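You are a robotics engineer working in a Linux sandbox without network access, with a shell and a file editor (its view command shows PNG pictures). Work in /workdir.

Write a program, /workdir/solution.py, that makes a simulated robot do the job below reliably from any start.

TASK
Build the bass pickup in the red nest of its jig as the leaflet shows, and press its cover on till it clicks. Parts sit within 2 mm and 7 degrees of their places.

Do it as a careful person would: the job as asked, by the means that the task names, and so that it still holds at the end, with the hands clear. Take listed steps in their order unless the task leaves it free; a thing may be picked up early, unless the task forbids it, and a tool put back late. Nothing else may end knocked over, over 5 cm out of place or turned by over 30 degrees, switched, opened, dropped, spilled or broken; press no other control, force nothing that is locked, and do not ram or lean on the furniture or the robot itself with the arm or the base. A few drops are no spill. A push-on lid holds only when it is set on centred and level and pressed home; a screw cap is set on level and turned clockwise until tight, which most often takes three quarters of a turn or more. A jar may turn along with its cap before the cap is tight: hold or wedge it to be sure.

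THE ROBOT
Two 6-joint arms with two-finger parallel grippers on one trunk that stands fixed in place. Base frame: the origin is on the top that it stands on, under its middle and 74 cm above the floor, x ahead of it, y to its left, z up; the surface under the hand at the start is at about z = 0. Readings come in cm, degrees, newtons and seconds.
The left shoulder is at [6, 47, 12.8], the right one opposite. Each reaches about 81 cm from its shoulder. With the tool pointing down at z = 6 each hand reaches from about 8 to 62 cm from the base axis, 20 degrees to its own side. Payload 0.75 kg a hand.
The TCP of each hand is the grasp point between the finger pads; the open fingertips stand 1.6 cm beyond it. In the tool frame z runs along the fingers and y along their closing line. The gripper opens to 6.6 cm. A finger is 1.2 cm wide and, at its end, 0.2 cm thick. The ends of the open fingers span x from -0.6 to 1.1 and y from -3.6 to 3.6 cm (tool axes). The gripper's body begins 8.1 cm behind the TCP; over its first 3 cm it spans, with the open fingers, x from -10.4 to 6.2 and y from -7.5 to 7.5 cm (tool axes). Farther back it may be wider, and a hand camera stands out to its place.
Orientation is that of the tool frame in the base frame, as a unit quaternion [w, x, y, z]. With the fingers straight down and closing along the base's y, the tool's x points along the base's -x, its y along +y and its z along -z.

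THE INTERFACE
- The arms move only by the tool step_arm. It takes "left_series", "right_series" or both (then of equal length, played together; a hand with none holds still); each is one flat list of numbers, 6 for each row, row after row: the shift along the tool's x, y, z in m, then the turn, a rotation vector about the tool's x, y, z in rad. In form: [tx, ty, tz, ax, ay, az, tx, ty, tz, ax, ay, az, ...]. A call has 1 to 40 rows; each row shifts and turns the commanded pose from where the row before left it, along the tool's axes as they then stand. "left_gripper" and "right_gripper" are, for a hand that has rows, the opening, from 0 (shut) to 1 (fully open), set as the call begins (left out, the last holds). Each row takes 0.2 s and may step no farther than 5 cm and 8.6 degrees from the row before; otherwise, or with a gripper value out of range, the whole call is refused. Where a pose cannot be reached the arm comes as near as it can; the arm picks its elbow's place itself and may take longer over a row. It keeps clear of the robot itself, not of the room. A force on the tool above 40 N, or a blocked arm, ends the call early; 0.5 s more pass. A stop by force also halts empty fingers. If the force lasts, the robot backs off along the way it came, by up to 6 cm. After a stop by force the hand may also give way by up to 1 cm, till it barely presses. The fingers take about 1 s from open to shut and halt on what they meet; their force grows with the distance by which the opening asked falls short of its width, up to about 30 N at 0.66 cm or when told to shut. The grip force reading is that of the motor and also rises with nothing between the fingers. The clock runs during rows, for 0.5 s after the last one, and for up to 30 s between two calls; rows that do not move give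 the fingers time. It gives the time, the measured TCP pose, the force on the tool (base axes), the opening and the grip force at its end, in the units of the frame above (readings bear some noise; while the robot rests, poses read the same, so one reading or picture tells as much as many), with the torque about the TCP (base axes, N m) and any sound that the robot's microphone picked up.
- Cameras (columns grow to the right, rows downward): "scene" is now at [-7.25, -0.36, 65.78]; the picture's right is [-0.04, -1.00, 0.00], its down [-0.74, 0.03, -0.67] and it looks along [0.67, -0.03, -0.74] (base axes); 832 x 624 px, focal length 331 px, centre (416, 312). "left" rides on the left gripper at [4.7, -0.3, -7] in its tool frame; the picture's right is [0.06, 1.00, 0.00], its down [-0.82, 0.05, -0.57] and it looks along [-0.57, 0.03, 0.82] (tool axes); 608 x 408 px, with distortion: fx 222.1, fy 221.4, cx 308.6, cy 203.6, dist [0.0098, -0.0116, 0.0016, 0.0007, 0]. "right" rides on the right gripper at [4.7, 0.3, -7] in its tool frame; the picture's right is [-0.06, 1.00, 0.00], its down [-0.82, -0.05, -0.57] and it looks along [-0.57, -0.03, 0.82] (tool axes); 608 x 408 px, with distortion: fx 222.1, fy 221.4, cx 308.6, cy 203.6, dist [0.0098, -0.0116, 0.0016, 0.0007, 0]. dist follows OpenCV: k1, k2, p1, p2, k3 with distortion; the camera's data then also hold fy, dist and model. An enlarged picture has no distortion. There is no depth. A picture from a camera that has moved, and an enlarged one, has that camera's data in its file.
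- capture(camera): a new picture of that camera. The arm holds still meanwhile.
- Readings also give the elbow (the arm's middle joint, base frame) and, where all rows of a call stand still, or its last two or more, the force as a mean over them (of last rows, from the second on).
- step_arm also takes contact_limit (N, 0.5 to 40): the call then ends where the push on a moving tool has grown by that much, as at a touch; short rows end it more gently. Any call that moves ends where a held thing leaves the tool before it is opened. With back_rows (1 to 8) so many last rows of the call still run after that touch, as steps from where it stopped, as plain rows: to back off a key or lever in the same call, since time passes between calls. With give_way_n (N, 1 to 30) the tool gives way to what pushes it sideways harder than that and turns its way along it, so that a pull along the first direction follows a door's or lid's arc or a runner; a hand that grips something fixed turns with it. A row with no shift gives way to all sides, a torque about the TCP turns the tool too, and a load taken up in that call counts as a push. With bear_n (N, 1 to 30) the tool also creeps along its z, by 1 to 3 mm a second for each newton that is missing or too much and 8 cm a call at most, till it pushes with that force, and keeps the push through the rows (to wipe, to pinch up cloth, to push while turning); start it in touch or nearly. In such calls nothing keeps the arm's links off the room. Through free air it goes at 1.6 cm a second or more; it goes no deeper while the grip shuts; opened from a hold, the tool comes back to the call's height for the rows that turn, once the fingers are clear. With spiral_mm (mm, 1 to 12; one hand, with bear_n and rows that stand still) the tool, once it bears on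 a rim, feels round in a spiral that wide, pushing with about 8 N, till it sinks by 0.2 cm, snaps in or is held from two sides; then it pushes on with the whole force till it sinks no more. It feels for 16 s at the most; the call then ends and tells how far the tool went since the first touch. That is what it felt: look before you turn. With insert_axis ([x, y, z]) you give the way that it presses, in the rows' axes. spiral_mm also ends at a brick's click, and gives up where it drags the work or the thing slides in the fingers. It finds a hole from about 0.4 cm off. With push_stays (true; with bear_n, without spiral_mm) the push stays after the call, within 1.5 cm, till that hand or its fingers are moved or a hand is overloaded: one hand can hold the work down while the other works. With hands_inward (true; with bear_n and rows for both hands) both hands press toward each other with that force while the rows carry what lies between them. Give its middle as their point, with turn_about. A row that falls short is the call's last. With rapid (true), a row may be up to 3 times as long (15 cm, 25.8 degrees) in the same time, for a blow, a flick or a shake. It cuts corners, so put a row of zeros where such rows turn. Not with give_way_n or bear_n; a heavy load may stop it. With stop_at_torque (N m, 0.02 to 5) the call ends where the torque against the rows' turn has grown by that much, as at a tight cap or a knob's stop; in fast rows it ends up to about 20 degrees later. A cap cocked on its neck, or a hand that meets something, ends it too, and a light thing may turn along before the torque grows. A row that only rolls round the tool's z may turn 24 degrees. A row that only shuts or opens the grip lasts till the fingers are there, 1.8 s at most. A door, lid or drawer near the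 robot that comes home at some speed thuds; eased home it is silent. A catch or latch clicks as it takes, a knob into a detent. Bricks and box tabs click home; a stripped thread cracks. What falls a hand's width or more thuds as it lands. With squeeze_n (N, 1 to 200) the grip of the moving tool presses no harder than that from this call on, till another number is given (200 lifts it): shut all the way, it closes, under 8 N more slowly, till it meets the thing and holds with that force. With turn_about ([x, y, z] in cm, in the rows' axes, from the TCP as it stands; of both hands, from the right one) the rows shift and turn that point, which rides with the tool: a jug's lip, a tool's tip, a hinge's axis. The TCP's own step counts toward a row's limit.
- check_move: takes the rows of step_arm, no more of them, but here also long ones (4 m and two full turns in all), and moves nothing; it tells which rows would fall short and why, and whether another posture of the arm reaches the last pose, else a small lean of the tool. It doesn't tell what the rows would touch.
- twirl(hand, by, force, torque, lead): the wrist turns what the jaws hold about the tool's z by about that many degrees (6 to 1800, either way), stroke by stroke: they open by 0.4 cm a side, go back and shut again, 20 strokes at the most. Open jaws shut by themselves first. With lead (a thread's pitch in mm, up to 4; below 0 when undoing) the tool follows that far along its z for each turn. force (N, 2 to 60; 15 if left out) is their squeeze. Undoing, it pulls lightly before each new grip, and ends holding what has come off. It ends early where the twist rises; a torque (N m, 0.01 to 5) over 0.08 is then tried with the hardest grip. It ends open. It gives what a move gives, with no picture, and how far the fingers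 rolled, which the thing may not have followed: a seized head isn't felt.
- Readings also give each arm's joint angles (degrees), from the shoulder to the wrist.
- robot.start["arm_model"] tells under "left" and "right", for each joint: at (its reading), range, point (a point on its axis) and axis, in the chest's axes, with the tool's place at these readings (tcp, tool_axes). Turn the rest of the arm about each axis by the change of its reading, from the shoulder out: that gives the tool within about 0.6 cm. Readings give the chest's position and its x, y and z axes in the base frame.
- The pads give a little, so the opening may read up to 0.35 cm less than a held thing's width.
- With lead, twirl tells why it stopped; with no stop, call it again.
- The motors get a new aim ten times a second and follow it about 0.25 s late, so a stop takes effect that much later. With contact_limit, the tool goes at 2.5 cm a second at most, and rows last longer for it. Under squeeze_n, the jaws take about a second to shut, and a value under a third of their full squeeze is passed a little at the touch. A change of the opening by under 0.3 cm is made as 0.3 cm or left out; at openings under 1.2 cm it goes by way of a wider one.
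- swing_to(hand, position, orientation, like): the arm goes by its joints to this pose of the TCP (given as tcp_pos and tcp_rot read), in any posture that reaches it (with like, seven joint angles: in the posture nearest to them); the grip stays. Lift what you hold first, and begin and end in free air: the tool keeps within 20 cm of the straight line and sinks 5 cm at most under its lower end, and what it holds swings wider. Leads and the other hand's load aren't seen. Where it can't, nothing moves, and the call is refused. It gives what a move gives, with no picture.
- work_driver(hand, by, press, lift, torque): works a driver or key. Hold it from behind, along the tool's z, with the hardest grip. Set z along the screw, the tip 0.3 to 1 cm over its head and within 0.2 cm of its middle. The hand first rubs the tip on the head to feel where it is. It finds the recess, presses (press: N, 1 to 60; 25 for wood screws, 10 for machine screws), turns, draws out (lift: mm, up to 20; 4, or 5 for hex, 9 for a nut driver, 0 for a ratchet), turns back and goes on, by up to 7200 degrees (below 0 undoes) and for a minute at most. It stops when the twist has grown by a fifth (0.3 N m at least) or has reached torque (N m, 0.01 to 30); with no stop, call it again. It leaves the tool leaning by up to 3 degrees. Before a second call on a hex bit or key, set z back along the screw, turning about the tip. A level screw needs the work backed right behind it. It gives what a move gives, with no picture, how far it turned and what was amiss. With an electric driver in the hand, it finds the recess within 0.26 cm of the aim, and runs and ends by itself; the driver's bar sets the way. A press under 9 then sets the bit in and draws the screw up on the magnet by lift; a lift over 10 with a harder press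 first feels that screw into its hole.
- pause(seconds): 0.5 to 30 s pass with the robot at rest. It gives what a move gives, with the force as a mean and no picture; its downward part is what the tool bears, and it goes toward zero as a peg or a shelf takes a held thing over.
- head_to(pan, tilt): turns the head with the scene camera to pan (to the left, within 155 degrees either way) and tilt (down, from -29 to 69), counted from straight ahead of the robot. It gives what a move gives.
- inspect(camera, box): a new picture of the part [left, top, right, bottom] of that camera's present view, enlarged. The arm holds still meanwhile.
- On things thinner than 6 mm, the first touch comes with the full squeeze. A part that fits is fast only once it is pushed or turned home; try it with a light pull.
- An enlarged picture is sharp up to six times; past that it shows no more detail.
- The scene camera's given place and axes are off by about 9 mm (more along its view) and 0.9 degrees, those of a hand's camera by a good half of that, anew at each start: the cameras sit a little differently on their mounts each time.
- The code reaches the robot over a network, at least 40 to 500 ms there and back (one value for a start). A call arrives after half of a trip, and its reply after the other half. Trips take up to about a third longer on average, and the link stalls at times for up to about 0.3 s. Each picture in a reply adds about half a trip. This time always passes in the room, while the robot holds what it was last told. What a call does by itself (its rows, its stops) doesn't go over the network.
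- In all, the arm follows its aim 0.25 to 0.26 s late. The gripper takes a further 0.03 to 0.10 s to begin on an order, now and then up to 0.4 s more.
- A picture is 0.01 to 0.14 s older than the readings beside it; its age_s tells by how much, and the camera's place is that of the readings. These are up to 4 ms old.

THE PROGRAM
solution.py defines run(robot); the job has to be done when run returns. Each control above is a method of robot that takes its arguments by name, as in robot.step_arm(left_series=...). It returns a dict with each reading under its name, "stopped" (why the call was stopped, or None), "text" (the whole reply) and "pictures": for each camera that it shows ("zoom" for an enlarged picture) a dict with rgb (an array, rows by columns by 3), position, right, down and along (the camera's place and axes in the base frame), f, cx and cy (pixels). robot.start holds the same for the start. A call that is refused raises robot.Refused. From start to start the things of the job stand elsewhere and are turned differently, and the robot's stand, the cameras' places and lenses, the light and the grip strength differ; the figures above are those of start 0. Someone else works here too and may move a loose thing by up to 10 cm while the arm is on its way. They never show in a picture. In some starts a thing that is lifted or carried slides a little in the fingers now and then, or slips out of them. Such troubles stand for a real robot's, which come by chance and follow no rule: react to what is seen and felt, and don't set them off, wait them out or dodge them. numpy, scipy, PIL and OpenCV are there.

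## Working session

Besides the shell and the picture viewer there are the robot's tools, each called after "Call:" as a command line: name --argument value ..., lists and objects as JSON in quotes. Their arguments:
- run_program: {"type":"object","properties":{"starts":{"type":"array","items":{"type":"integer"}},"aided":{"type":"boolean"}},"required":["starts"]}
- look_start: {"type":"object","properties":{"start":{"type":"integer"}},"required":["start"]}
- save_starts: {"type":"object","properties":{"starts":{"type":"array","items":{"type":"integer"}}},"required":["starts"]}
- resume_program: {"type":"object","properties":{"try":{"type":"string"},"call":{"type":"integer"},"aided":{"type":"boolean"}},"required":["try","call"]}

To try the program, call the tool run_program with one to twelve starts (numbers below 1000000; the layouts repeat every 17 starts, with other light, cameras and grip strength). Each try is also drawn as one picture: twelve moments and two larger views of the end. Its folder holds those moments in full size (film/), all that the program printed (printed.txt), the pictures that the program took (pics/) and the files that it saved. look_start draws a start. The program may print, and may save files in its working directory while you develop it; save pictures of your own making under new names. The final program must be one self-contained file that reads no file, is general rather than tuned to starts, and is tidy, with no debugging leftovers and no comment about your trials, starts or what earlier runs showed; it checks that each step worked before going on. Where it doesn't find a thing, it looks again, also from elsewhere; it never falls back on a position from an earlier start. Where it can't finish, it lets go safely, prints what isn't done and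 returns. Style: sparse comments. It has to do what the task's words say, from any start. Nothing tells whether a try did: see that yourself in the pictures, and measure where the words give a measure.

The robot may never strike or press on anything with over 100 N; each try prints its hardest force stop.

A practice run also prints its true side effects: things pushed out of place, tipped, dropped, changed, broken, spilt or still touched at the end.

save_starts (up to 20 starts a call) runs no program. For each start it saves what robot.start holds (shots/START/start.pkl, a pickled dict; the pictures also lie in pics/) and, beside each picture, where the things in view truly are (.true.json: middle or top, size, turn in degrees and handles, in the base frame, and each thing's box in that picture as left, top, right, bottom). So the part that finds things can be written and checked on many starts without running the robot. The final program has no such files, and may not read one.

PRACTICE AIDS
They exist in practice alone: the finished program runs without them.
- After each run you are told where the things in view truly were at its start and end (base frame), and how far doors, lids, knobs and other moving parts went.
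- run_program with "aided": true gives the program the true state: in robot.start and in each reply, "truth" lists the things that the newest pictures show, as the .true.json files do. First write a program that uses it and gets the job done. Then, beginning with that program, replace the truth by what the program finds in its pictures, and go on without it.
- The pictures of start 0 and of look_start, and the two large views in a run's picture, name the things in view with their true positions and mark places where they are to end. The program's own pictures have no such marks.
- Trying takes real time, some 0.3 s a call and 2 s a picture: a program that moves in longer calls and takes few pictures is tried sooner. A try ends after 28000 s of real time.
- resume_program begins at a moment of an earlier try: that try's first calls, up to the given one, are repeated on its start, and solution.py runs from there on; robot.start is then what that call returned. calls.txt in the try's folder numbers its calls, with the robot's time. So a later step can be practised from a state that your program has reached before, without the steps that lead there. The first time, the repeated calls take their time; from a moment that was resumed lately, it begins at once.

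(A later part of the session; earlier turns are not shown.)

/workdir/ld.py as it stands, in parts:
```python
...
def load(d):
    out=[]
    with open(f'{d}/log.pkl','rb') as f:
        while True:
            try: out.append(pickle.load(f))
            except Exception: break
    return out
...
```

```bash
cd /workdir && cat src/h_survey.py src/i_plan.py src/dev.py src/dev2.py st.py vf.py rp.py
```

```text
# ---------------------------------------------------------------- the survey of the table

TABLE_X, TABLE_Y = (1.0, 68.0), (-48.0, 54.0)
LEAFLET_LEAN, CLUTTER_HEIGHT = 20 * DEG, 7.2
ON_SIDE, ON_FLANK = about_y(90 * DEG), rot([90 * DEG, 0, 0])


def postures(shape):
    """The ways in which a shape can lie on a level face, as its poses there."""
    turns = [np.eye(3)] + {POLE: [ON_SIDE], SPACER: [ON_FLANK], MAGNET: [ON_FLANK]}.get(shape, [])
    return [pose(UP * (np.abs(R) @ shape.size)[2] / 2 - R[:, 2] * shape.size[2] / 2, R) for R in turns]


def mosaic(tiles):
    """Joins enlarged pictures of one camera."""
    f = np.mean([t["f"] for t in tiles])
    low = np.min([np.array([-t["cx"], -t["cy"]]) * f / t["f"] for t in tiles], 0)
    high = np.max([(np.array(t["rgb"].shape[1::-1]) - [t["cx"], t["cy"]]) * f / t["f"] for t in tiles], 0)
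    size = tuple((high - low).astype(int))
    total = np.zeros((*size[::-1], 4), np.float32)
    for t in tiles:
        k = f / t["f"]
        place = np.c_[k * np.eye(2), (k - 1) / 2 - low - k * np.array([t["cx"], t["cy"]])]
        rows, columns = (np.minimum(np.arange(n), np.arange(n)[::-1]) for n in t["rgb"].shape[:2])
        layer = np.dstack([t["rgb"], np.ones(t["rgb"].shape[:2])]) * np.minimum.outer(rows, columns)[..., None]
        total += cv2.warpAffine(layer.astype(np.float32), place, size)
    return {"rgb": (total[..., :3] / np.maximum(total[..., 3:], 1e-3)).astype(np.uint8), "f": f,
            "cx": -low[0], "cy": -low[1]}


def disc(radius):
    return cv2.getStructuringElement(cv2.MORPH_ELLIPSE, (2 * int(radius) + 1,) * 2)


def peaks(score, least, apart, most):
    score = score.copy()
    for _ in range(most):
        cell = np.unravel_index(score.argmax(), score.shape)
        if score[cell] < least:
            return
        yield cell, score[cell]
        cv2.circle(score, (int(cell[1]), int(cell[0])), int(apart), -1, -1)


class Survey(View):
    """A wide view of the table. Each thing found is struck out of the maps of colours."""

    def __init__(self, picture, camera):
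        super().__init__(picture, camera)
        self.scale = self.f / norm(camera[:3, 3] - self.on_level(self.size / 2, 0))
        light = np.log(self.light - 32)
        warmth, level = light[..., 0] - light[..., 2], light.mean(2)
        middle = self.blot([np.array([[x, y, 0.0] for x in (8, 48) for y in (-30, 40)])])
        warmth -= np.median(warmth[middle])
        level -= np.median(level[middle])
        wood = ((np.abs(warmth) < 0.15) & (np.abs(level) < 0.3)).astype(np.float32)
        window = (int(14 * self.scale),) * 2
        warmth, level = (m - cv2.blur(m * wood, window) / (cv2.blur(wood, window) + 0.02) for m in (warmth, level))
        self.level = level
        self.grey = ramp(-warmth, 0.1, 0.22)
        self.pale = ramp(level, 0.18, 0.36)
        self.red = (warmth > 0.4) & (light[..., 1] - light[..., 2] < 0.45 * (light[..., 0] - light[..., 1]))
        self.marked = (np.abs(warmth) > 0.2) | (level > 0.33)
        self.open = np.ones(self.free.shape, bool)
        self.paper = np.zeros(self.free.shape, bool)

    def strike(self, shape, T):
        hulls = [carry(T, P) for P in shape.hull()]
        self.open &= ~self.blot(hulls, 2)
        self.marked &= ~self.blot(hulls, int(0.5 * self.scale))

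    def strike_big(self):
        """Strikes out what is too large to be a part: the leaflets and the robot."""
        table = self.blot([np.array([[x, y, 0.0] for x in TABLE_X for y in TABLE_Y])]) & self.free
        border = ~cv2.erode(table.astype(np.uint8), disc(3), borderValue=0).astype(bool)
        solid = cv2.morphologyEx(((self.grey > 0.5) & self.open & table).astype(np.uint8), cv2.MORPH_OPEN, disc(self.scale))
        for contour in cv2.findContours(solid, cv2.RETR_EXTERNAL, cv2.CHAIN_APPROX_SIMPLE)[0]:
            region = cv2.fillConvexPoly(np.zeros_like(solid), cv2.convexHull(contour), 1)
            if region.sum() > (8 if border[region > 0].any() else 200) * self.scale ** 2:
                region = cv2.dilate(region, disc(4)) > 0
                self.open &= ~region
                if np.median(self.level[region]) > 0:
                    self.paper |= region
        self.open &= ~border
        self.marked &= ~self.paper

    def strike_long(self):
        """Strikes out pale wood that is too long to be a spacer."""
        pale = cv2.morphologyEx(((self.pale > 0.5) & self.open).astype(np.uint8), cv2.MORPH_OPEN, disc(2))
        for contour in cv2.findContours(pale, cv2.RETR_EXTERNAL, cv2.CHAIN_APPROX_SIMPLE)[0]:
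            sides = cv2.minAreaRect(self.on_level(contour[:, 0], 1.0)[:, :2].astype(np.float32))[1]
            if max(sides) > 13:
                region = cv2.drawContours(np.zeros_like(pale), [contour], 0, 1, -1)
                self.open &= cv2.dilate(region, disc(0.3 * self.scale)) == 0

    def from_above(self, image, z, cell):
        x, y = np.meshgrid(np.arange(*TABLE_X, cell), np.arange(*TABLE_Y, cell), indexing="ij")
        uv = self.project(np.dstack([x, y, np.full(x.shape, z)]))
        return self.sample((image * self.open).astype(np.float32), uv) * self.shows(uv)

    def patches(self, shape, colour, most):
        """Level poses at which a patch of the colour has the shape's plan."""
        cell = float(np.clip(shape.size[1] / 8, 0.125, 0.3))
        above = self.from_above(colour, 0.75 * shape.solids[0][1], cell)
        axis = np.arange(-(count := int(norm(shape.size[:2]) / 2 / cell) + 6), count + 1) * cell
        grid = np.stack(np.meshgrid(axis, axis, indexing="ij"), -1)
        yaws, scores = np.arange(0, np.pi, 5 * DEG), []
        for yaw in yaws:
            d = np.min([outline.distance(grid @ about_z(yaw)[:2, :2]) for outline, _ in shape.solids], 0)
            inside, ring = d < 0, (d > 0.2) & (d < 0.8)
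            scores.append(cv2.filter2D(above, -1, inside / inside.sum() - ring / ring.sum()))
        best = np.argmax(scores, 0)
        return [(flat(TABLE_X[0] + i * cell, TABLE_Y[0] + j * cell, 0, yaws[best[i, j]]), score)
                for (i, j), score in peaks(np.max(scores, 0), 0.3, 0.4 * shape.size[0] / cell, most)]

    def jig(self):
        red = cv2.morphologyEx(self.red.astype(np.uint8), cv2.MORPH_OPEN, disc(1))
        red = cv2.dilate(red, disc(1.5 * self.scale))
        fits = []
        for contour in cv2.findContours(red, cv2.RETR_EXTERNAL, cv2.CHAIN_APPROX_SIMPLE)[0]:
            corners = self.on_level(contour[:, 0], NEST_FLOOR)[:, :2].astype(np.float32)
            (x, y), sides, angle = cv2.minAreaRect(corners)
            if 11 < max(sides) < 17 and 7 < min(sides) < 12:
                guess = flat(x, y, 0, (angle + 90 * (sides[0] < sides[1])) * DEG)
                fits.append(locate(self, [(JIG, HERE)], guess, spread(0.5, 1.0, 1.0, 3)))
        return max(fits, key=lambda fit: fit.score, default=None)

    def parts(self, shape, count, others, least):
        """The best matches of a shape, count at the most."""
        found = []
        if shape is SPACER:
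            self.strike_long()
        for guess, colour in self.patches(shape, self.pale if shape in (COVER, SPACER) else self.grey, 4 * count):
            if sum(rank > 1.1 for rank, _ in found) >= count and colour < 0.6:
                break
            near = neighbours(others, guess, shape.size[0] / 2 + 2)
            fits = [locate(self, [(shape, HERE)], guess @ U, spread(0.3, 0.2, 0.5, 3), near) for U in postures(shape)]
            fit = max(fits, key=lambda fit: fit.merit + 0.06 * (fit is fits[0]))
            if fit.score < 0.72 and colour > 0.6:
                leaning = locate(self, [(shape, HERE)], lifted(guess, 0.4), spread(0.4, 0.3, 6, 4), near)
                fit = leaning if leaning.merit > fit.merit + 0.08 else fit
            if fit.score > least + 0.18 * (shape is SPACER):
                found.append((fit.score + 0.5 * colour, fit))
        fits = [fit for rank, fit in sorted(found, key=lambda item: -item[0])[:count] if rank > least + 0.4]
        for fit in fits:
            self.strike(shape, fit.T)
        return fits

    def pole_spots(self, others):
        """Specks of grey on the wood, and edges on the jig or the rack that are not theirs: pixel, floor, strength."""
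        specks = cv2.GaussianBlur(self.from_above(self.grey * ramp(self.level, -0.7, -0.4), 1.5, 0.125), (0, 0), 2.4)
        specks -= 2 * cv2.GaussianBlur(specks, (0, 0), 10)
        for (i, j), strength in peaks(specks, 0.2, 9, 16):
            yield self.project([TABLE_X[0] + i * 0.125, TABLE_Y[0] + j * 0.125, 1.5]), 0.0, strength
        for shape, T in others:
            if shape in (JIG, RACK):
                strange = self.blot([carry(T, shape.hull()[0])]).astype(np.uint8)
                for other, U in neighbours(others, T, 9):
                    for u, v in self.project(carry(U, other.P[visible(self, other, U)])).astype(int).tolist():
                        cv2.circle(strange, (u, v), int(0.2 * self.scale), 0, -1)
                energy = cv2.GaussianBlur(np.linalg.norm(self.grain(1), axis=2) * strange, (0, 0), 0.5 * self.scale)
                for (v, u), strength in peaks(energy, 0.17, 1.5 * self.scale, 4):
                    yield np.array([u, v]), shape.solids[0][1], min(strength + 0.1, 0.45)

    def poles(self, count, others, least):
        found = []
        for uv, floor, strength in self.pole_spots(others):
            x, y, _ = self.on_level(uv, floor + (1.2 if floor else POLE_HEIGHT))
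            near = neighbours(others, flat(x, y), 3)
            guesses = [flat(x, y, floor)]
            if not floor and any(shape is JIG for shape, _ in near):
                guesses.append(flat(*self.on_level(uv, PLATE_TOP + POLE_HEIGHT)[:2], PLATE_TOP))
            doubt = spread(0.45 if floor else 0.2, 0.06, 1, 1)
            fits = [locate(self, [(POLE, HERE)], T, doubt, near, 2) for T in guesses]
            if max(fit.score for fit in fits) < 0.62:
                fits += lying_poles(self, *self.on_level(uv, floor + 0.8)[:2], floor, 0.3, near)
            fits = [fit for fit in fits if supported(POLE, fit.T, near)]
            if fits:
                fit = max(fits, key=lambda fit: fit.merit - 0.06 * (lean_of(fit.T) > 1))
                found.append((fit.merit + 2 * strength, fit))
        kept = []
        for rank, fit in sorted(found, key=lambda item: -item[0]):
            apart = all(norm(middle_of(POLE, fit.T) - middle_of(POLE, other.T)) > 1.2 for other in kept)
            if rank > 0.2 + 2.4 * least and apart and len(kept) < count:
                kept.append(fit)
                self.strike(POLE, fit.T)
        return kept

    def crowded(self, P):
        """Which points may lie in the leaflets, or in things that have no model."""
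        def covered(mask, Q):
            u = np.clip(self.project(Q), 0, self.size - 1).astype(int)
            return mask[u[:, 1], u[:, 0]]

        foot = P * [1, 1, 0]
        behind = foot - np.outer(P[:, 2], [np.tan(LEAFLET_LEAN), 0, 0]) + [0.7, 0, 0]
        behind[:, 0] = np.minimum(behind[:, 0], TABLE_X[1] - 2)
        low = (P[:, 2] < CLUTTER_HEIGHT) & covered(self.marked, P) & covered(self.marked, foot)
        return low | covered(self.paper, behind)


def lying_poles(view, x, y, floor, doubt, others):
    away = np.arctan2(y - view.camera[1, 3], x - view.camera[0, 3])
    return [locate(view, [(POLE, HERE)], flat(x, y, floor, away + turn * DEG) @ postures(POLE)[1],
                   spread(doubt, 0.06, 1, 12), others, 2) for turn in range(105, 270, 30)]


def middle_of(shape, T):
    return carry(T, UP * shape.size[2] / 2)


def neighbours(placed, T, reach):
    return [(shape, U) for shape, U in placed if shape.distance(carry(inv(U), T[:3, 3])) < reach]


def supported(shape, T, others):
    """Whether a thing at T stands on the table or on one of the others, and in none of them."""
    middle = middle_of(shape, T)
    foot = middle - UP * (np.abs(T[2, :3]) @ shape.size) / 2
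    room = [other.distance(carry(inv(U), [middle, foot])) for other, U in others]
    return all(a > 0.2 and b > -0.25 for a, b in room) and min([foot[2]] + [b for _, b in room]) < 0.25


# ---------------------------------------------------------------- planning grasps and paths

# Grips per shape: turn of the closing line, width, heights of the fingertips and shifts from the middle, with costs.
GRIPS = {
    BASE: [(0, 4.8, {0.27: 0}, {0: 0, 0.8: 0.3, 1.5: 0.6, 2.5: 1.5})],
    MAGNET: [(0, 1.19, {0.42: 0}, {0: 0, 1: 0.4, 2: 1.2})],
    SPACER: [(0, 0.495, {0.42: 0}, {0: 0, 1: 0.2, 2: 0.6, 2.6: 1.2}), (90, 6.0, {0.42: 1.5, 0.2: 1.6}, {0: 0, 0.25: 0.3})],
    COIL: [(0, 2.3, {0.5: 0, 0.88: 0.6}, {0: 0, 1: 0.4, 2: 1.0, 2.8: 1.8})],
    POLE: [(0, 0.95, {1.15: 0, 1.45: 0.5}, {0: 0, 0.2: 0.6})],
    COVER: [(0, 5.3, {1.0: 0, 1.55: 0.5}, {0: 0, 1: 0.3, 2: 0.9, 3: 1.8})]}
LEANS = (0, 8, 16, 25, 35, 55)
SPARES = ((1.0, 0), (0.6, 0.4), (0.35, 1.0))
TURN_OVER = rot([np.pi, 0, 0])
BODY = np.array([[x, y, z] for x in (-3.5, 0, 3.5) for y in np.linspace(-7.5, 7.5, 7) for z in (9.7, 13)]
                + [[x, y, z] for x, low in ((-10.4, 10.5), (-8, 9.7), (-5.5, 9.7), (6.2, 8.5)) for y in (-2.8, 0, 2.8)
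                   for z in (low, 13.5)]
                + [[x, y, z] for x in (-3, 3) for y in (-3, 3) for z in (17, 21)])


@functools.cache
def finger_points(opening):
    corners = np.vstack(finger_hulls(opening, (0, 0.3, 0.7, 1.2, 2, 3, 4.2, 5.5))).reshape(-1, 4, 3)
    return np.vstack([corners[:, a] + t * (corners[:, b] - corners[:, a])
                      for a, b in ((0, 3), (1, 2)) for t in (0, 0.25, 0.5, 0.75, 1)])


@functools.cache
def grasps(shape):
    """Cost, width and pose of the hand in the part's frame, the best first."""
    found = []
    for turn, width, tips, shifts in GRIPS[shape]:
        for (tip, a), (shift, b), lean in itertools.product(tips.items(), shifts.items(), LEANS):
            if lean * DEG < 0.3 + 2 * (shape.solids[-1][1] - tip - 0.25) * (shape is not BASE) or shape is SPACER:
                for x, angle in itertools.product({shift, -shift}, {lean * DEG, -lean * DEG}):
                    G = pose((x - 0.15 * np.sin(angle), 0, tip + 0.5 * abs(np.sin(angle))), about_y(angle))
                    cost = a + b + lean / (25 if shape is POLE else 12) * (1.3 if angle > 0 else 1)
                    found.append((cost, width, flat(0, 0, 0, turn * DEG) @ G))
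    return sorted(found, key=lambda grasp: grasp[0])


def likenesses(shape, T):
    """The poses that look the same as T."""
    turns = [flat(0, 0, 0, a) for a in np.linspace(0, 2 * np.pi, 16 if shape is POLE else 2, endpoint=False)]
    if lean_of(T) > 1:
        turns += [U @ pose(UP * shape.size[2], TURN_OVER) for U in turns]
    return [T @ U for U in turns]


def tightness(room):
    return np.inf if room < -0.04 else 3.0 * np.exp(-room / 0.13)


class Room:
    """What a hand has to keep clear of."""

    def __init__(self, placed, survey, arms, failures):
        self.placed, self.survey, self.failures = placed, survey, failures
        self.inverses = [inv(T) for _, T in placed]
        self.middles = np.array([T[:3, 3] for _, T in placed])
        self.radii = np.array([norm(shape.size) / 2 + 2.5 for shape, _ in placed])
        self.columns = [((0, 0), 3.0, 99), ((0, 0), 5.5, 2)]
        for arm in arms:
            self.columns += [(arm.chain.shoulder[:2], 6.5, 16), (arm.chain.shoulder[:2], 10.5, 1.5)]

    def gaps(self, P):
        """How far the points are beside and above each solid near them."""
        pairs = [(np.linalg.norm(P[:, :2] - middle, axis=1) - radius, P[:, 2] - top) for middle, radius, top in self.columns]
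        off = np.linalg.norm(np.maximum(0, np.maximum(P.min(0) - self.middles, self.middles - P.max(0))), axis=1)
        for k in np.flatnonzero(off < self.radii):
            Q = carry(self.inverses[k], P)
            pairs += [(outline.distance(Q[:, :2]), np.abs(Q[:, 2] - top / 2) - top / 2)
                      for outline, top in self.placed[k][0].solids]
        return np.hstack(pairs)

    def distance(self, P):
        return self.gaps(P).max(0).min()

    def cost(self, H, opening, drops=(0.0,)):
        """The cost of having the hand at H, or at the best of some heights above it, and that height."""
        fingers, body = carry(H, finger_points(opening)), carry(H, BODY)
        if fingers[:, 2].min() < 0.03:
            return np.inf, 0.0
        beside, above = self.gaps(fingers)
        beside, above = beside[beside < 1], above[beside < 1]
        cost, drop = min((tightness(beside[above + drop < 0.05].min(initial=1)) + 2 * drop, drop) for drop in drops)
        if cost < np.inf:
            cost += tightness((min(self.distance(body), body[:, 2].min()) - 0.5) / 4)
            cost += 20 * self.survey.crowded(np.vstack([fingers, body])).mean() ** 0.5
            cost += sum(np.abs(H - F)[:3].max(0) @ [4, 4, 4, 1.5] < 1 for F in self.failures)
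        return cost, drop

    def passage(self, H, opening, load):
        """The cost of passing through a pose at speed."""
        P = carry(H, np.vstack([*finger_hulls(opening), BODY, load]))
        return 3 * max(0, 1.2 - self.distance(P)) + 20 * self.survey.crowded(P - UP).mean() ** 0.5


class Move:
    """A part's way in one grasp G to an end pose, which is a seat or a spot on the table. taken is its pose in the
    hand as it was gripped, play how far it may be from that, and held where it was last seen in the hand."""

    def __init__(self, cost, arm, G, width, part, start, opening, end, seat):
        self.cost, self.arm, self.G, self.width, self.part = cost, arm, G, width, part
        self.turn, self.opening, self.end, self.seat = inv(part.T) @ start, opening, end, seat
        self.shape, self.held = part.shape, inv(G)
        self.taken, self.play = self.held, np.array([0.06, 0.02, 0.04, 0.3 * DEG, 0.6 * DEG, 0.3 * DEG])


def loose_by(width):
    return min(max(width + 0.5, 1.25), WIDEST)


def cheapest(arm, poses, G, bend, rate, bound):
    """The pose, of some given as (cost, pose), that is best to hold in the grasp G: its cost, itself, and what else
    rate gives besides the cost of the hand's pose."""
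    best = (np.inf, None, None)
    poses = [(cost, T, T @ G) for cost, T in poses if cost < bound]
    poses = [(cost + arm.strain(H, bend * DEG), T, H) for cost, T, H in poses if H[2, 2] > 0.5 and abs(H[2, 1]) < 0.3]
    for strain, T, H in sorted(poses, key=lambda item: item[0]):
        if strain > min(bound, best[0] - 0.05):
            break
        cost, detail = rate(H)
        if strain + cost < best[0]:
            best = (strain + cost, T, detail)
    return best


def best_move(arms, rooms, ends, seat=None, bound=30.0):
    """The cheapest way to bring one of some parts, each given with the room round it, to one of the ends."""
    best, drops, bend = None, seat.drops if seat else (0.0,), 52 if seat else 42
    shape = next(iter(rooms)).shape
    for (grip, width, G), arm in itertools.product(grasps(shape), arms):
        openings = [(min(max(width + spare, 1.2 - extra / 4), WIDEST), extra) for spare, extra in SPARES]
        put = None
        for part, room in rooms.items():
            def rate(H):
                return min((room.cost(H, opening)[0] + extra, opening) for opening, extra in openings)

            if put is None:
                put = cheapest(arm, ends, G, bend, lambda H: room.cost(H, loose_by(width), drops), bound - grip)
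            take = cheapest(arm, [(0, T) for T in likenesses(shape, part.T)], G, 38, rate, bound - grip - put[0])
            if grip + put[0] + take[0] < bound - 0.05:
                bound = grip + put[0] + take[0]
                best = Move(bound, arm, G, width, part, *take[1:], put[1], seat)
    return best
import pickle as _pickle, cv2 as _cv2
class Logged:
    """Development wrapper: records every call and picture."""
    def __init__(s, robot):
        s._r = robot; s.start = robot.start; s.Refused = robot.Refused; s.log = []; s.n = 0; s.tag = ''; s.truth = []
        s._f = open('log.pkl', 'wb'); s._put('start', {}, robot.start)
    def _put(s, name, k, r):
        q = {a: b for a, b in r.items() if a != 'pictures'}; q['pictures'] = {}
        for c, p in r.get('pictures', {}).items():
            q['pictures'][c] = {a: b for a, b in p.items() if a != 'rgb'}
            q['pictures'][c]['file'] = f'p{s.n:04d}_{c}.jpg'
            _cv2.imwrite(f'p{s.n:04d}_{c}.jpg', p['rgb'][:, :, ::-1], [1, 97, _cv2.IMWRITE_JPEG_SAMPLING_FACTOR, _cv2.IMWRITE_JPEG_SAMPLING_FACTOR_444])
            p['n'] = s.n
        if r.get('truth'): s.truth = r['truth']
        _pickle.dump((s.n, name, k, q, s.tag), s._f); s._f.flush(); s.n += 1
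    def note(s, name, data):
        _pickle.dump((s.n, 'note', name, data, s.tag), s._f); s._f.flush()
    def __getattr__(s, name):
        def call(**k):
            r = getattr(s._r, name)(**k); s._put(name, k, r); return r
        return call

LOUD = 1
_R = None
def trace(*a, level=1):
    s = ' '.join(np.array2string(np.asarray(x, float), precision=2, suppress_small=True, separator=' ') if isinstance(x, np.ndarray)
                 else f'{x:.2f}' if isinstance(x, float) else str(x) for x in a)
    if _R is not None:
        with open('trace.txt', 'a') as f: f.write(f'{_R.n:4d} {s}\n')
    if level < LOUD: print(s)
def note(name, **data):
    if _R is not None: _R.note(name, data)
def true_near(p):
    if _R is None or not _R.truth: return ''
    t = min([t for t in _R.truth if 'centre' in t], key=lambda t: norm(np.array(t['centre']) - p))
    return f"TRUE {t['name']} {(np.array(t['centre']) - p).round(2).tolist()} tilt {t.get('tilt')}"
_run = run
def run(robot):
    global _R
    import time, traceback
    _R = Logged(robot); t0 = time.time()
    try: _run(_R)
    except Exception:
        trace(traceback.format_exc()); print(traceback.format_exc()[-600:])
    print(f'calls {_R.n} real {time.time()-t0:.0f}s cpu {time.process_time():.0f}s')
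import sys,re,glob
for d in sys.argv[1:]:
  for f in sorted(glob.glob(f'runs/{d}*/trace.txt')):
    out=[]; txt=re.sub(r'\n +(?=[-\d.]+[ \]])(?!\d+ +[A-Za-z])',' ',open(f).read())
    for l in txt.splitlines():
        m=re.match(r' *(\d+) (MOVE|RELAY) (\w+).*? (left|right) .*G \[(.*?)\]',l)
        if m:
            g=[float(x) for x in m.group(5).split()]; out.append([('>' if m.group(2)=='RELAY' else '')+m.group(3)[:3]+m.group(4)[0].upper()+(f'{g[2]:+.0f}' if abs(g[2])>1 else ''),0,''])
        elif ' sunk ' in l and out: out[-1][1]+=1
        elif 'SLID' in l and out: out[-1][2]+='s'
        elif 'CHECK' in l and 'False' in l: out[-1][2]+=f'?{l.split()[0]}'
        elif ' pushed ' in l: out[-1][2]+='p'
        elif 'TROUBLE' in l and out: out[-1][2]+=f"![{l.split()[0]} {l.split('TROUBLE')[1].strip()[-28:]}]"
    print(f.split('/')[1],' '.join(a+(f'x{n}' if n>1 else '')+c for a,n,c in out))
import sys
from geo import *
SH={x.name:x for x in list(globals().values()) if isinstance(x,Shape)}
d=sys.argv[1]; want=[int(a) for a in sys.argv[2:] if a.isdigit()]; L=load(d); ims=[]; im=None
for e in L:
    if e[1]=='inspect': last=e
    if e[1]=='note' and e[0] in want:
        if e[2]=='look':
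            v=View(pic(d,last),e[3]['camera']); v.free=~v.blot([carry(e[3]['hand'],P) for P in finger_hulls(e[3]['width'])],4); im=cv2.resize(v.rgb,None,fx=1.3,fy=1.3,interpolation=cv2.INTER_CUBIC); ims.append(im); cv2.putText(im,str(e[0]),(5,20),0,.7,(255,255,0),2)
        if e[2]=='fit' and 'raw' not in sys.argv:
            v.camera=e[3]['camera']; draw(v,[(SH[e[3]['shape']],HERE)],e[3]['T'],[(SH[n],U) for n,U in e[3]['others']],1.3,im,(0,255,0) if e[3]['shape']!='jig' else (0,0,255))
show('a',ims,2)
# replay helpers
from geo import *
import geo
geo.trace=lambda *a,**k:None; geo.note=lambda *a,**k:None
SH={x.name:x for x in list(vars(geo).values()) if isinstance(x,Shape)}
def views(d,want=None):
    for e in load(d):
        if e[1]=='inspect': last=e
        if e[1]=='note' and e[2]=='look':
            if want is not None and e[0] not in want: cur=None; continue
            v=View(pic(d,last),e[3]['camera']); v.free=~v.blot([carry(e[3]['hand'],P) for P in finger_hulls(e[3]['width'])],4)
            v.n,v.hand,v.truth,v.fits,v.notes=e[0],e[3]['hand'],last[3].get('truth',[]),[],{}
            cur=v; yield v
        elif e[1]=='note' and e[2] in('fit','review') and cur is not None:
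            if e[2]=='fit': cur.fits.append(e[3])
            else: cur.notes=e[3]
def all_views(d,want=None): return list(views(d,want))
```

```bash
cd /workdir && python3 st.py 016; cat geo.py ld.py pl.py; grep -n "cover" runs/016_start2/trace.txt | head -60 | cut -c1-220
```

```text
016_start0 basL magL-8 spaL spaL-35 coiLx3s coiLx3 polLx2 polLx3 polL polL-8 polR-25x2 polL-25 polL-35 polR+55x9![543 he pole piece does not go in] polL covR-35![591 he cover is not where it was] covL-16p![646 pose is now the measured one]![655 no cover is to be seen]![662 no cover is to be seen]
016_start10 basL-8 magR![78 e magnet is not where it was] magR spaR spaR coiR coiL-8 polR polR polR-8![284 le piece is not where it was] polR-8![294 le piece is not where it was] polR-8![304 le piece is not where it was] polR-8![314 le piece is not where it was]
016_start2 >polL basL magL spaL >spaRs spaL coiL coiL polL-8 polL polL polL-8 polR-8 polR-8 polR-16 polL-16 covR-8p![539 pose is now the measured one]![548 no cover is to be seen]![555 no cover is to be seen]![562 no cover is to be seen]
016_start4 >polL basL magL spaL >spaR spaL coiL coiL polL polL polL polL-16x3 polL-16 polR-35 polR-35 >polR polL covL![469 he cover is not where it was] covL![493 the jig is hidden] covL![523 the jig is hidden] covLp![590 pose is now the measured one]
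import glob as _g
exec(''.join(open(f).read() for f in sorted(_g.glob('/workdir/src/[a-z]_*.py'))))
from ld import *
def cam_of(p): 
    R=np.c_[p['right'],p['down'],p['along']]; U,_,V=np.linalg.svd(R); return pose(p['position'],U@V)
def draw(view,pieces,T,others=(),up=1.0,im=None,col=(0,255,0),r=12):
    if im is None: im=cv2.resize(view.rgb,None,fx=up,fy=up,interpolation=cv2.INTER_CUBIC)
    P,_,_=in_sight(view,pieces,T,others)
    for u in (view.project(carry(T,P))+0.5)*up-0.5:
        cv2.circle(im,(int(round(u[0]*16)),int(round(u[1]*16))),r,col,-1,cv2.LINE_AA,4)
    return im
import pickle,cv2,numpy as np,glob
np.set_printoptions(precision=2,suppress=True,linewidth=200)
def load(d):
    out=[]
    with open(f'{d}/log.pkl','rb') as f:
        while True:
            try: out.append(pickle.load(f))
            except Exception: break
    return out
def pic(d,e):
    p=dict(list(e[3]['pictures'].values())[0]); p['rgb']=cv2.imread(f"{d}/{p['file']}")[:,:,::-1].copy(); p['n']=e[0]; return p
def show(name,ims,cols=2,scale=1.0):
    ims=[cv2.resize(i,None,fx=scale,fy=scale,interpolation=cv2.INTER_AREA) if scale!=1 else i for i in ims]
    h=max(i.shape[0] for i in ims); w=max(i.shape[1] for i in ims); rows=(len(ims)+cols-1)//cols
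    W=np.zeros((h*rows,w*cols,3),np.uint8)
    for k,i in enumerate(ims):
        if i.ndim==2: i=np.dstack([i]*3)
        W[(k//cols)*h:(k//cols)*h+i.shape[0],(k%cols)*w:(k%cols)*w+i.shape[1]]=i
    cv2.imwrite(f'/workdir/v/{name}.png',W[:,:,::-1])
# offline planner test on surveyed layouts
import sys,time,pickle
from sv import *
import geo
geo.trace=lambda *a,level=1: print('   ',*[np.round(x,2) if isinstance(x,(float,np.ndarray)) else x for x in a]) if level<1 else None
geo.note=lambda *a,**k:None
class R: pass
def job_of(r):
    s=int(r.split('start')[1])%17
    rb=R(); rb.start=pickle.load(open(f'shots/{s}/start.pkl','rb')); job=Job(rb); job.rig=Rig([job.head,*job.arms])
    T,truth=tiles_of(r); job.given=cam_of(T[0]); job.survey=Survey(mosaic(T),job.given); job.find_jig(); job.find_parts(job.head,job.given,job.survey); return job
if __name__=='__main__':
  for r in [RUNS[int(k)] if k.isdigit() else k for k in sys.argv[1:]] or RUNS:
    job=job_of(r); print(r,job.jig.T[:3,3],len(job.things)); out=[]
    for k in range(30):
        if not job.vacant(): break
        t0=time.time(); seat=job.vacant()[0]
        try: mv=job.next_move()
        except Trouble as e: out.append(f'!!{e}'); seat.found=seat.place(); continue
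        g=(gap(mv.G,HERE)*[1,1,1,57,57,57])
        out.append(f"{'' if mv.seat else 'RELAY '}{mv.shape.name[:3]} {mv.arm.side[0]} {mv.cost:.1f}"+(f" L{g[4]:.0f}" if abs(g[4])>1 else '')+(f" {mv.part.T[:2,3].round(0)}>{mv.end[:2,3].round(0)}" if not mv.seat else '')+(f' ({time.time()-t0:.0f}s)' if time.time()-t0>5 else ''))
        job.things.remove(mv.part)
        if mv.seat: seat.found=seat.place()
        else: job.things.append(Thing(mv.shape,mv.end,None,True))
    print(' | '.join(out))
21:  46 found cover 1 of 1 [ 42.1 -16.5   0.    0.9]
530: 482 MOVE cover right 1.37 [ 41.9 -16.5   0. ] [34.1  3.3] G [-1.   1.1 -8.   0. ] 6.30
532: 485  sight cover 0.79 342 3.12 [-0.38 -0.15  1.22 -0.14 -0.1  -0.03]
533: 485  sight cover 0.79 342 0.08 [-0.38 -0.16  1.24 -0.2  -0.1  -0.04]
534: 487  sight cover 0.72 342 1.37 [-0.09 -0.17  0.65 -0.19 -0.13 -0.01]
544: 501   in hand 0.50 312 [-0.25  0.11  0.04  0.    0.25 -0.02] | 0.57 319 [-0.96 -0.54  2.83]  TRUE pickup cover [-0.19, -0.33, -0.0] tilt 3
547: 503   in hand 0.51 310 [-0.22  0.24  0.05 -0.03  0.15  0.11] | 0.55 311 [-0.32  0.35  1.67]  TRUE pickup cover [-0.13, -0.35, 0.01] tilt 2
558: 513  sunk cover 0.25 0.00 [ 0.62  0.11  2.54 -0.49  0.29 -0.11]
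580: 548 found cover 0 of 1
582: 548 TROUBLE no cover is to be seen
584: 555 found cover 0 of 1
586: 555 TROUBLE no cover is to be seen
588: 562 found cover 0 of 1
590: 562 TROUBLE no cover is to be seen
```

```bash
cd /workdir && cat > t10.py <<'E'
from geo import *
import glob,collections
for d in sorted(glob.glob('runs/01[3-6]_*')):
    try: L=load(d)
    except Exception as e: print(d,e); continue
    print(d,[(e[0],e[3]['heard']) for e in L if e[1]!='note' and e[3].get('heard')],[(e[0],e[3]['stopped'][:50]) for e in L if e[1]!='note' and e[3].get('stopped')])
E
python3 t10.py
```

```text
runs/013_start0 [] []
runs/014_start0 [] []
runs/014_start17 [] []
runs/015_start0 [] []
runs/015_start10 [] []
runs/015_start2 [] [(84, 'stopped in row 10 (left hand): the held thing left')]
runs/015_start4 [] []
runs/016_start0 [(635, 'snap')] [(645, 'stopped in row 9 (left hand): the force on the too')]
runs/016_start10 [] []
runs/016_start2 [(525, 'snap')] [(538, 'stopped in row 8 (left hand): the force on the too')]
runs/016_start4 [(578, 'snap')] [(589, 'stopped in row 8 (left hand): the force on the too')]
```

```bash
cd /workdir && grep -n -A70 "MOVE cover" runs/016_start4/trace.txt | grep -v "  sink\|  trim" | cut -c1-200 | head -90; grep -A25 "MOVE cover" runs/016_start0/trace.txt | grep -v "  sink\|  trim" | cut -c1-200 | head -40
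```

```text
562: 467 MOVE cover left 0.07 [19.   5.2  0. ] [34.3 12.6] G [0. 1. 0. 0.] 6.30
563- 467  travel 0.63 3 6.33
564- 469  sight cover 0.04 342 0.17 [-0.09 -0.04 -0.25  0.05  0.02 -0.  ]
565- 469  sight cover 0.07 342 1.99 [-1.64 -4.49  0.29  1.55  2.32  3.87]
566- 469 TROUBLE the cover is not where it was
567- 477 found rack 1 of 1 [27.9 -6.8  0.1  0.9]
568- 477 found cover 1 of 1 [12.3  7.7  0.1  0.9]
569- 477 found rest 1 of 1 [25.8 29.2 -0.1  0.6]
570: 477 MOVE cover left 0.07 [12.3  7.7  0. ] [34.3 12.6] G [0. 1. 0. 0.] 6.30
571- 477  travel 0.63 3 22.01
572- 479  sight cover 0.76 342 2.81 [-0.03  0.31 -1.09 -0.04 -0.27  0.02]
573- 479  sight cover 0.77 342 0.08 [-0.    0.32 -1.15 -0.02 -0.37  0.03]
574- 481  sight cover 0.70 342 0.98 [ 0.18 -0.12 -0.43 -0.04 -0.28  0.05]
580- 489  at grasp [ 0.77 -0.22  0.32  0.47 -0.17  0.19]
581- 490  gripped 5.23 13.10 [ 0.78 -0.54  0.52  0.4  -0.18  0.3 ]
582- 491  travel 0.63 3 6.30
583- 493   in hand 0.64 303 [-0.53  0.02  0.1   0.16  0.01 -0.08] | 0.65 303 [-0.49  0.23  0.13]  TRUE pickup cover [-0.44, 0.36, 0.02] tilt 1
584- 493  sight jig 0.00 6 0.00 [0. 0. 0. 0. 0. 0.]
585- 493 TROUBLE the jig is hidden
586- 493  travel 0.63 3 6.30
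587- 495   in hand 0.62 303 [-0.54  0.02  0.1   0.18  0.02 -0.09] | 0.63 303 [-0.48  0.23  0.15]  TRUE pickup cover [-0.46, 0.37, -0.1] tilt 0
592- 500  set down 0.10
593- 510 found rack 1 of 1 [27.9 -6.8  0.   0.9]
594- 510 found cover 1 of 1 [43.7 28.4  0.   0.9]
595- 510 found rest 1 of 1 [25.9 29.2 -0.1  0.6]
596: 510 MOVE cover left 0.06 [43.7 28.5  0. ] [34.3 12.6] G [0. 1. 0. 0.] 6.30
597- 510  travel 0.63 3 21.95
598- 512  sight cover 0.73 342 3.58 [-1.22  0.04  0.67 -0.29  0.03  0.02]
599- 512  sight cover 0.73 342 0.09 [-1.26  0.03  0.67 -0.35  0.16  0.02]
600- 514  sight cover 0.69 342 0.66 [ 0.26 -0.01  0.15 -0.27  0.02  0.02]
606- 519  at grasp [ 0.1  -0.09  0.4   0.85  1.21 -0.09]
607- 520  gripped 5.23 12.60 [ 0.87 -0.49  0.51  0.83  0.99 -0.08]
608- 521  travel 0.63 3 6.30
609- 523   in hand 0.65 302 [-0.49 -0.06  0.12 -0.16 -0.01 -0.03] | 0.65 302 [-0.37  0.47 -0.03]  TRUE pickup cover [-0.38, 0.33, 0.02] tilt 1
610- 523  sight jig 0.00 6 0.00 [0. 0. 0. 0. 0. 0.]
611- 523 TROUBLE the jig is hidden
612- 523  travel 0.63 3 6.30
613- 525   in hand 0.62 303 [-0.52 -0.08  0.13 -0.11 -0.01 -0.02] | 0.62 303 [-0.4   0.48 -0.01]  TRUE pickup cover [-0.39, 0.35, -0.06] tilt 1
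618- 530  set down 0.03
619- 540 found rack 1 of 1 [27.9 -6.8  0.   0.9]
620- 540 found cover 1 of 1 [43.7 28.4  0.   0.9]
621- 540 found rest 1 of 1 [25.8 29.2 -0.1  0.6]
622: 540 MOVE cover left 0.06 [43.7 28.4  0. ] [34.3 12.6] G [0. 1. 0. 0.] 6.30
623- 540  travel 0.63 3 21.93
624- 542  sight cover 0.73 342 1.99 [-0.54 -0.45  0.81 -0.33  0.01 -0.04]
625- 542  sight cover 0.73 342 0.06 [-0.54 -0.47  0.82 -0.41  0.02 -0.04]
626- 544  sight cover 0.68 335 0.65 [-0.17  0.31  0.07 -0.17  0.02  0.05]
632- 551  at grasp [ 0.22 -0.5   0.22  0.86  1.17  0.01]
633- 552  gripped 5.23 12.50 [0.27 0.02 0.49 0.96 1.19 0.04]
634- 553  travel 0.63 3 6.30
635- 555   in hand 0.65 306 [-0.5  -0.09  0.12 -0.18  0.   -0.1 ] | 0.66 307 [-0.48  0.27  0.11]  TRUE pickup cover [-0.43, 0.34, 0.1] tilt 1
636- 555  sight jig 0.71 12 0.32 [ 0.24  0.12  0.08  0.03 -0.01 -0.02]
637- 555   measure base plate 0.00 0 0.00 [-0.45 -0.37 -0.    0.    0.   -0.02]
638- 557   in hand 0.62 306 [-0.57 -0.08  0.13 -0.17  0.01 -0.12] | 0.63 306 [-0.52  0.31  0.12]  TRUE pickup cover [-0.42, 0.38, 0.02] tilt 1
639- 557  sight jig 0.98 37 0.13 [ 0.01 -0.08  0.12  0.03  0.03  0.03]
640- 557   measure base plate 0.00 0 0.00 [-0.45 -0.37 -0.    0.    0.   -0.02]
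651- 568  sunk cover 0.19 0.00 [ 0.1  -0.15  1.89  0.32 -0.2  -0.07]
652- 570  travel 0.63 3 6.38
660- 578  touch at 0.22
661- 579  pushed 18 [34.37 12.6   4.07] [ 4.2 -4.4 26. ] {'heard': 'snap'} False
662- 580  after push [ 0.07 -0.23  1.69  0.64  0.69  0.04]
663- 581  travel 0.63 3 6.92
671- 589  touch at 0.15
672- 590 TROUBLE stopped in row 8 (left hand): the force on the tool passed its limit at 40 N (the readings are from after the stop); the commanded pose is now the measured one
 588 MOVE cover right 3.28 [45.3 -5.2 -0. ] [33.9 12.8] G [  0.1   1.3 -34.8   0. ] 6.30
 589  travel 0.63 3 22.30
 591  sight cover 0.02 342 0.22 [ 0.31 -0.13 -0.16  0.04 -0.    0.02]
 591  sight cover 0.05 342 4.49 [ 2.09 -0.77  2.29 -1.52  0.6   9.81]
 591 TROUBLE the cover is not where it was
 599 found rack 1 of 1 [27.5 -6.8  0.   0.9]
 599 found cover 1 of 1 [37.1 -7.  -0.   0.9]
 599 found rest 1 of 1 [25.3 29.2 -0.1  0.6]
 599 MOVE cover left 1.86 [37.1 -7.  -0. ] [33.9 12.8] G [ -1.    1.1 -15.9   0. ] 6.30
 599  travel 0.63 3 22.05
 601  sight cover 0.75 342 0.19 [ 0.05 -0.07  0.06  0.02  0.    0.13]
 601  sight cover 0.75 342 0.00 [ 0.06 -0.09  0.08 -0.11 -0.01  0.15]
 603  sight cover 0.68 342 0.36 [ 0.07  0.18 -0.23  0.14  0.    0.04]
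 607  at grasp [0.32 0.   0.42 0.04 0.22 0.13]
 608  gripped 5.26 14.50 [ 0.62 -0.61  2.63 -0.05  0.14  0.02]
 609  travel 0.95 3 9.50
 611   in hand 0.57 320 [ 0.33  0.06 -0.04 -0.07 -0.06  0.03] | 0.61 320 [ 1.25  1.61 -0.66]  TRUE pickup cover [0.08, 0.25, 0.1] tilt 0
 611  sight jig 0.92 92 0.80 [-0.21 -0.02  0.38  0.07  0.13 -0.04]
 611   measure base plate 0.00 0 0.00 [ 0.47 -0.45 -0.   -0.   -0.    0.  ]
 613   in hand 0.61 320 [ 0.24 -0.06 -0.   -0.01 -0.   -0.14] | 0.61 320 [ 0.85  1.23 -0.05]  TRUE pickup cover [0.07, 0.29, 0.12] tilt 0
 613  sight jig 0.91 115 0.43 [ 0.04 -0.08 -0.07  0.12  0.22  0.01]
 613   measure base plate 0.00 0 0.00 [ 0.47 -0.45  0.    0.    0.    0.  ]
```

```bash
cd /workdir && grep -h "sight jig" runs/016_*/trace.txt | awk '$1>60' | python3 -c "
import sys,re,numpy as np
A=[]
for l in sys.stdin:
    m=re.search(r'\[(.*)\]',l)
    if m: A.append([float(x) for x in m.group(1).split()])
A=np.array(A); print(len(A),A.std(0).round(2),np.abs(A).max(0))"; python3 vf.py runs/016_start2 485 501 503; grep -n "" runs/016_start2/trace.txt | sed -n 535,580p | cut -c1-170
```

```text
178 [0.21 0.26 0.26 0.11 0.22 0.06] [0.96 1.31 1.23 0.45 1.07 0.31]
535: 488   trim 1 [-0.74 -0.44  0.04 -0.18  0.03  0.02]
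536: 489   sink 0.70 0.51 [ 0.04 -0.58]
537: 490   sink 0.70 0.59 [ 0.27 -0.75]
538: 491   sink 0.70 0.56 [ 0.21 -0.93]
539: 492   sink 0.19 0.25 [-0.71 -1.02]
540: 497   trim 4 [-1.16  0.11  0.17 -0.59 -1.21 -0.22]
541: 497  at grasp [ 1.16 -0.11 -0.17  0.59  1.21  0.22]
542: 498  gripped 5.22 12.40 [ 1.07  0.2  -0.04  0.67  1.2   0.2 ]
543: 499  travel 0.66 3 6.30
544: 501   in hand 0.50 312 [-0.25  0.11  0.04  0.    0.25 -0.02] | 0.57 319 [-0.96 -0.54  2.83]  TRUE pickup cover [-0.19, -0.33, -0.0] tilt 3
545: 501  sight jig 0.89 23 0.41 [-0.1   0.11  0.18  0.08  0.15 -0.04]
546: 501   measure base plate 0.00 0 0.00 [-0.27 -0.26 -0.    0.   -0.    0.49]
547: 503   in hand 0.51 310 [-0.22  0.24  0.05 -0.03  0.15  0.11] | 0.55 311 [-0.32  0.35  1.67]  TRUE pickup cover [-0.13, -0.35, 0.01] tilt 2
548: 503  sight jig 0.95 80 1.13 [-0.1  -0.13  0.33 -0.32  0.14  0.01]
549: 503   measure base plate 0.00 0 0.00 [-0.27 -0.26 -0.    0.   -0.    0.49]
550: 506   trim 3 [ 0.36 -0.08  0.58 -0.38 -0.   -0.11]
551: 507   sink 0.35 0.42 [ 0.93 -0.04]
552: 508   sink 0.35 0.29 [ 0.07 -0.05]
553: 509   sink 0.35 0.75 [-0.39 -1.48]
554: 510   sink 0.35 0.29 [0.36 0.44]
555: 511   sink 0.35 0.22 [0.27 0.44]
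556: 512   sink 0.35 0.09 [ 0.15 -0.02]
557: 513   sink 0.35 0.07 [0.62 0.11]
558: 513  sunk cover 0.25 0.00 [ 0.62  0.11  2.54 -0.49  0.29 -0.11]
559: 516  travel 0.63 3 21.73
560: 520   trim 2 [-0.07  0.68 -1.35  0.04  0.16  0.02]
561: 521   sink 0.35 0.14 [0.02 0.61]
562: 522   sink 0.35 0.50 [-0.02 -0.21]
563: 523   sink 0.35 0.41 [-0.3   0.37]
564: 524   sink 0.35 0.06 [ 0.75 -1.24]
565: 525   sink 0.35 -0.00 [ 0.39 -0.68]
566: 525  touch at 0.23
567: 526  pushed 18 [34.13  3.24  3.98] [ 5.2 -7.6 24.5] {'heard': 'snap'} False
568: 527  after push [ 0.4  -1.37  2.13  0.46  0.31  0.22]
569: 528  travel 0.63 3 6.69
570: 532   trim 2 [-0.03 -0.81 -1.04  0.11 -0.25 -0.13]
571: 533   sink 0.35 0.26 [-0.17  0.07]
572: 534   sink 0.35 0.44 [0.23 0.  ]
573: 535   sink 0.35 0.15 [0.55 0.33]
574: 536   sink 0.35 0.35 [ 0.64 -0.36]
575: 537   sink 0.31 0.01 [ 0.94 -1.05]
576: 538   sink 0.35 -0.01 [ 0.94 -0.73]
577: 538  touch at 0.11
578: 539 TROUBLE stopped in row 8 (left hand): the force on the tool passed its limit at 40 N (the readings are from after the stop); the commanded pose is now the measur
579: 548 found rack 1 of 1 [ 27.9 -16.2   0.1   0.9]
580: 548 found cover 0 of 1
```

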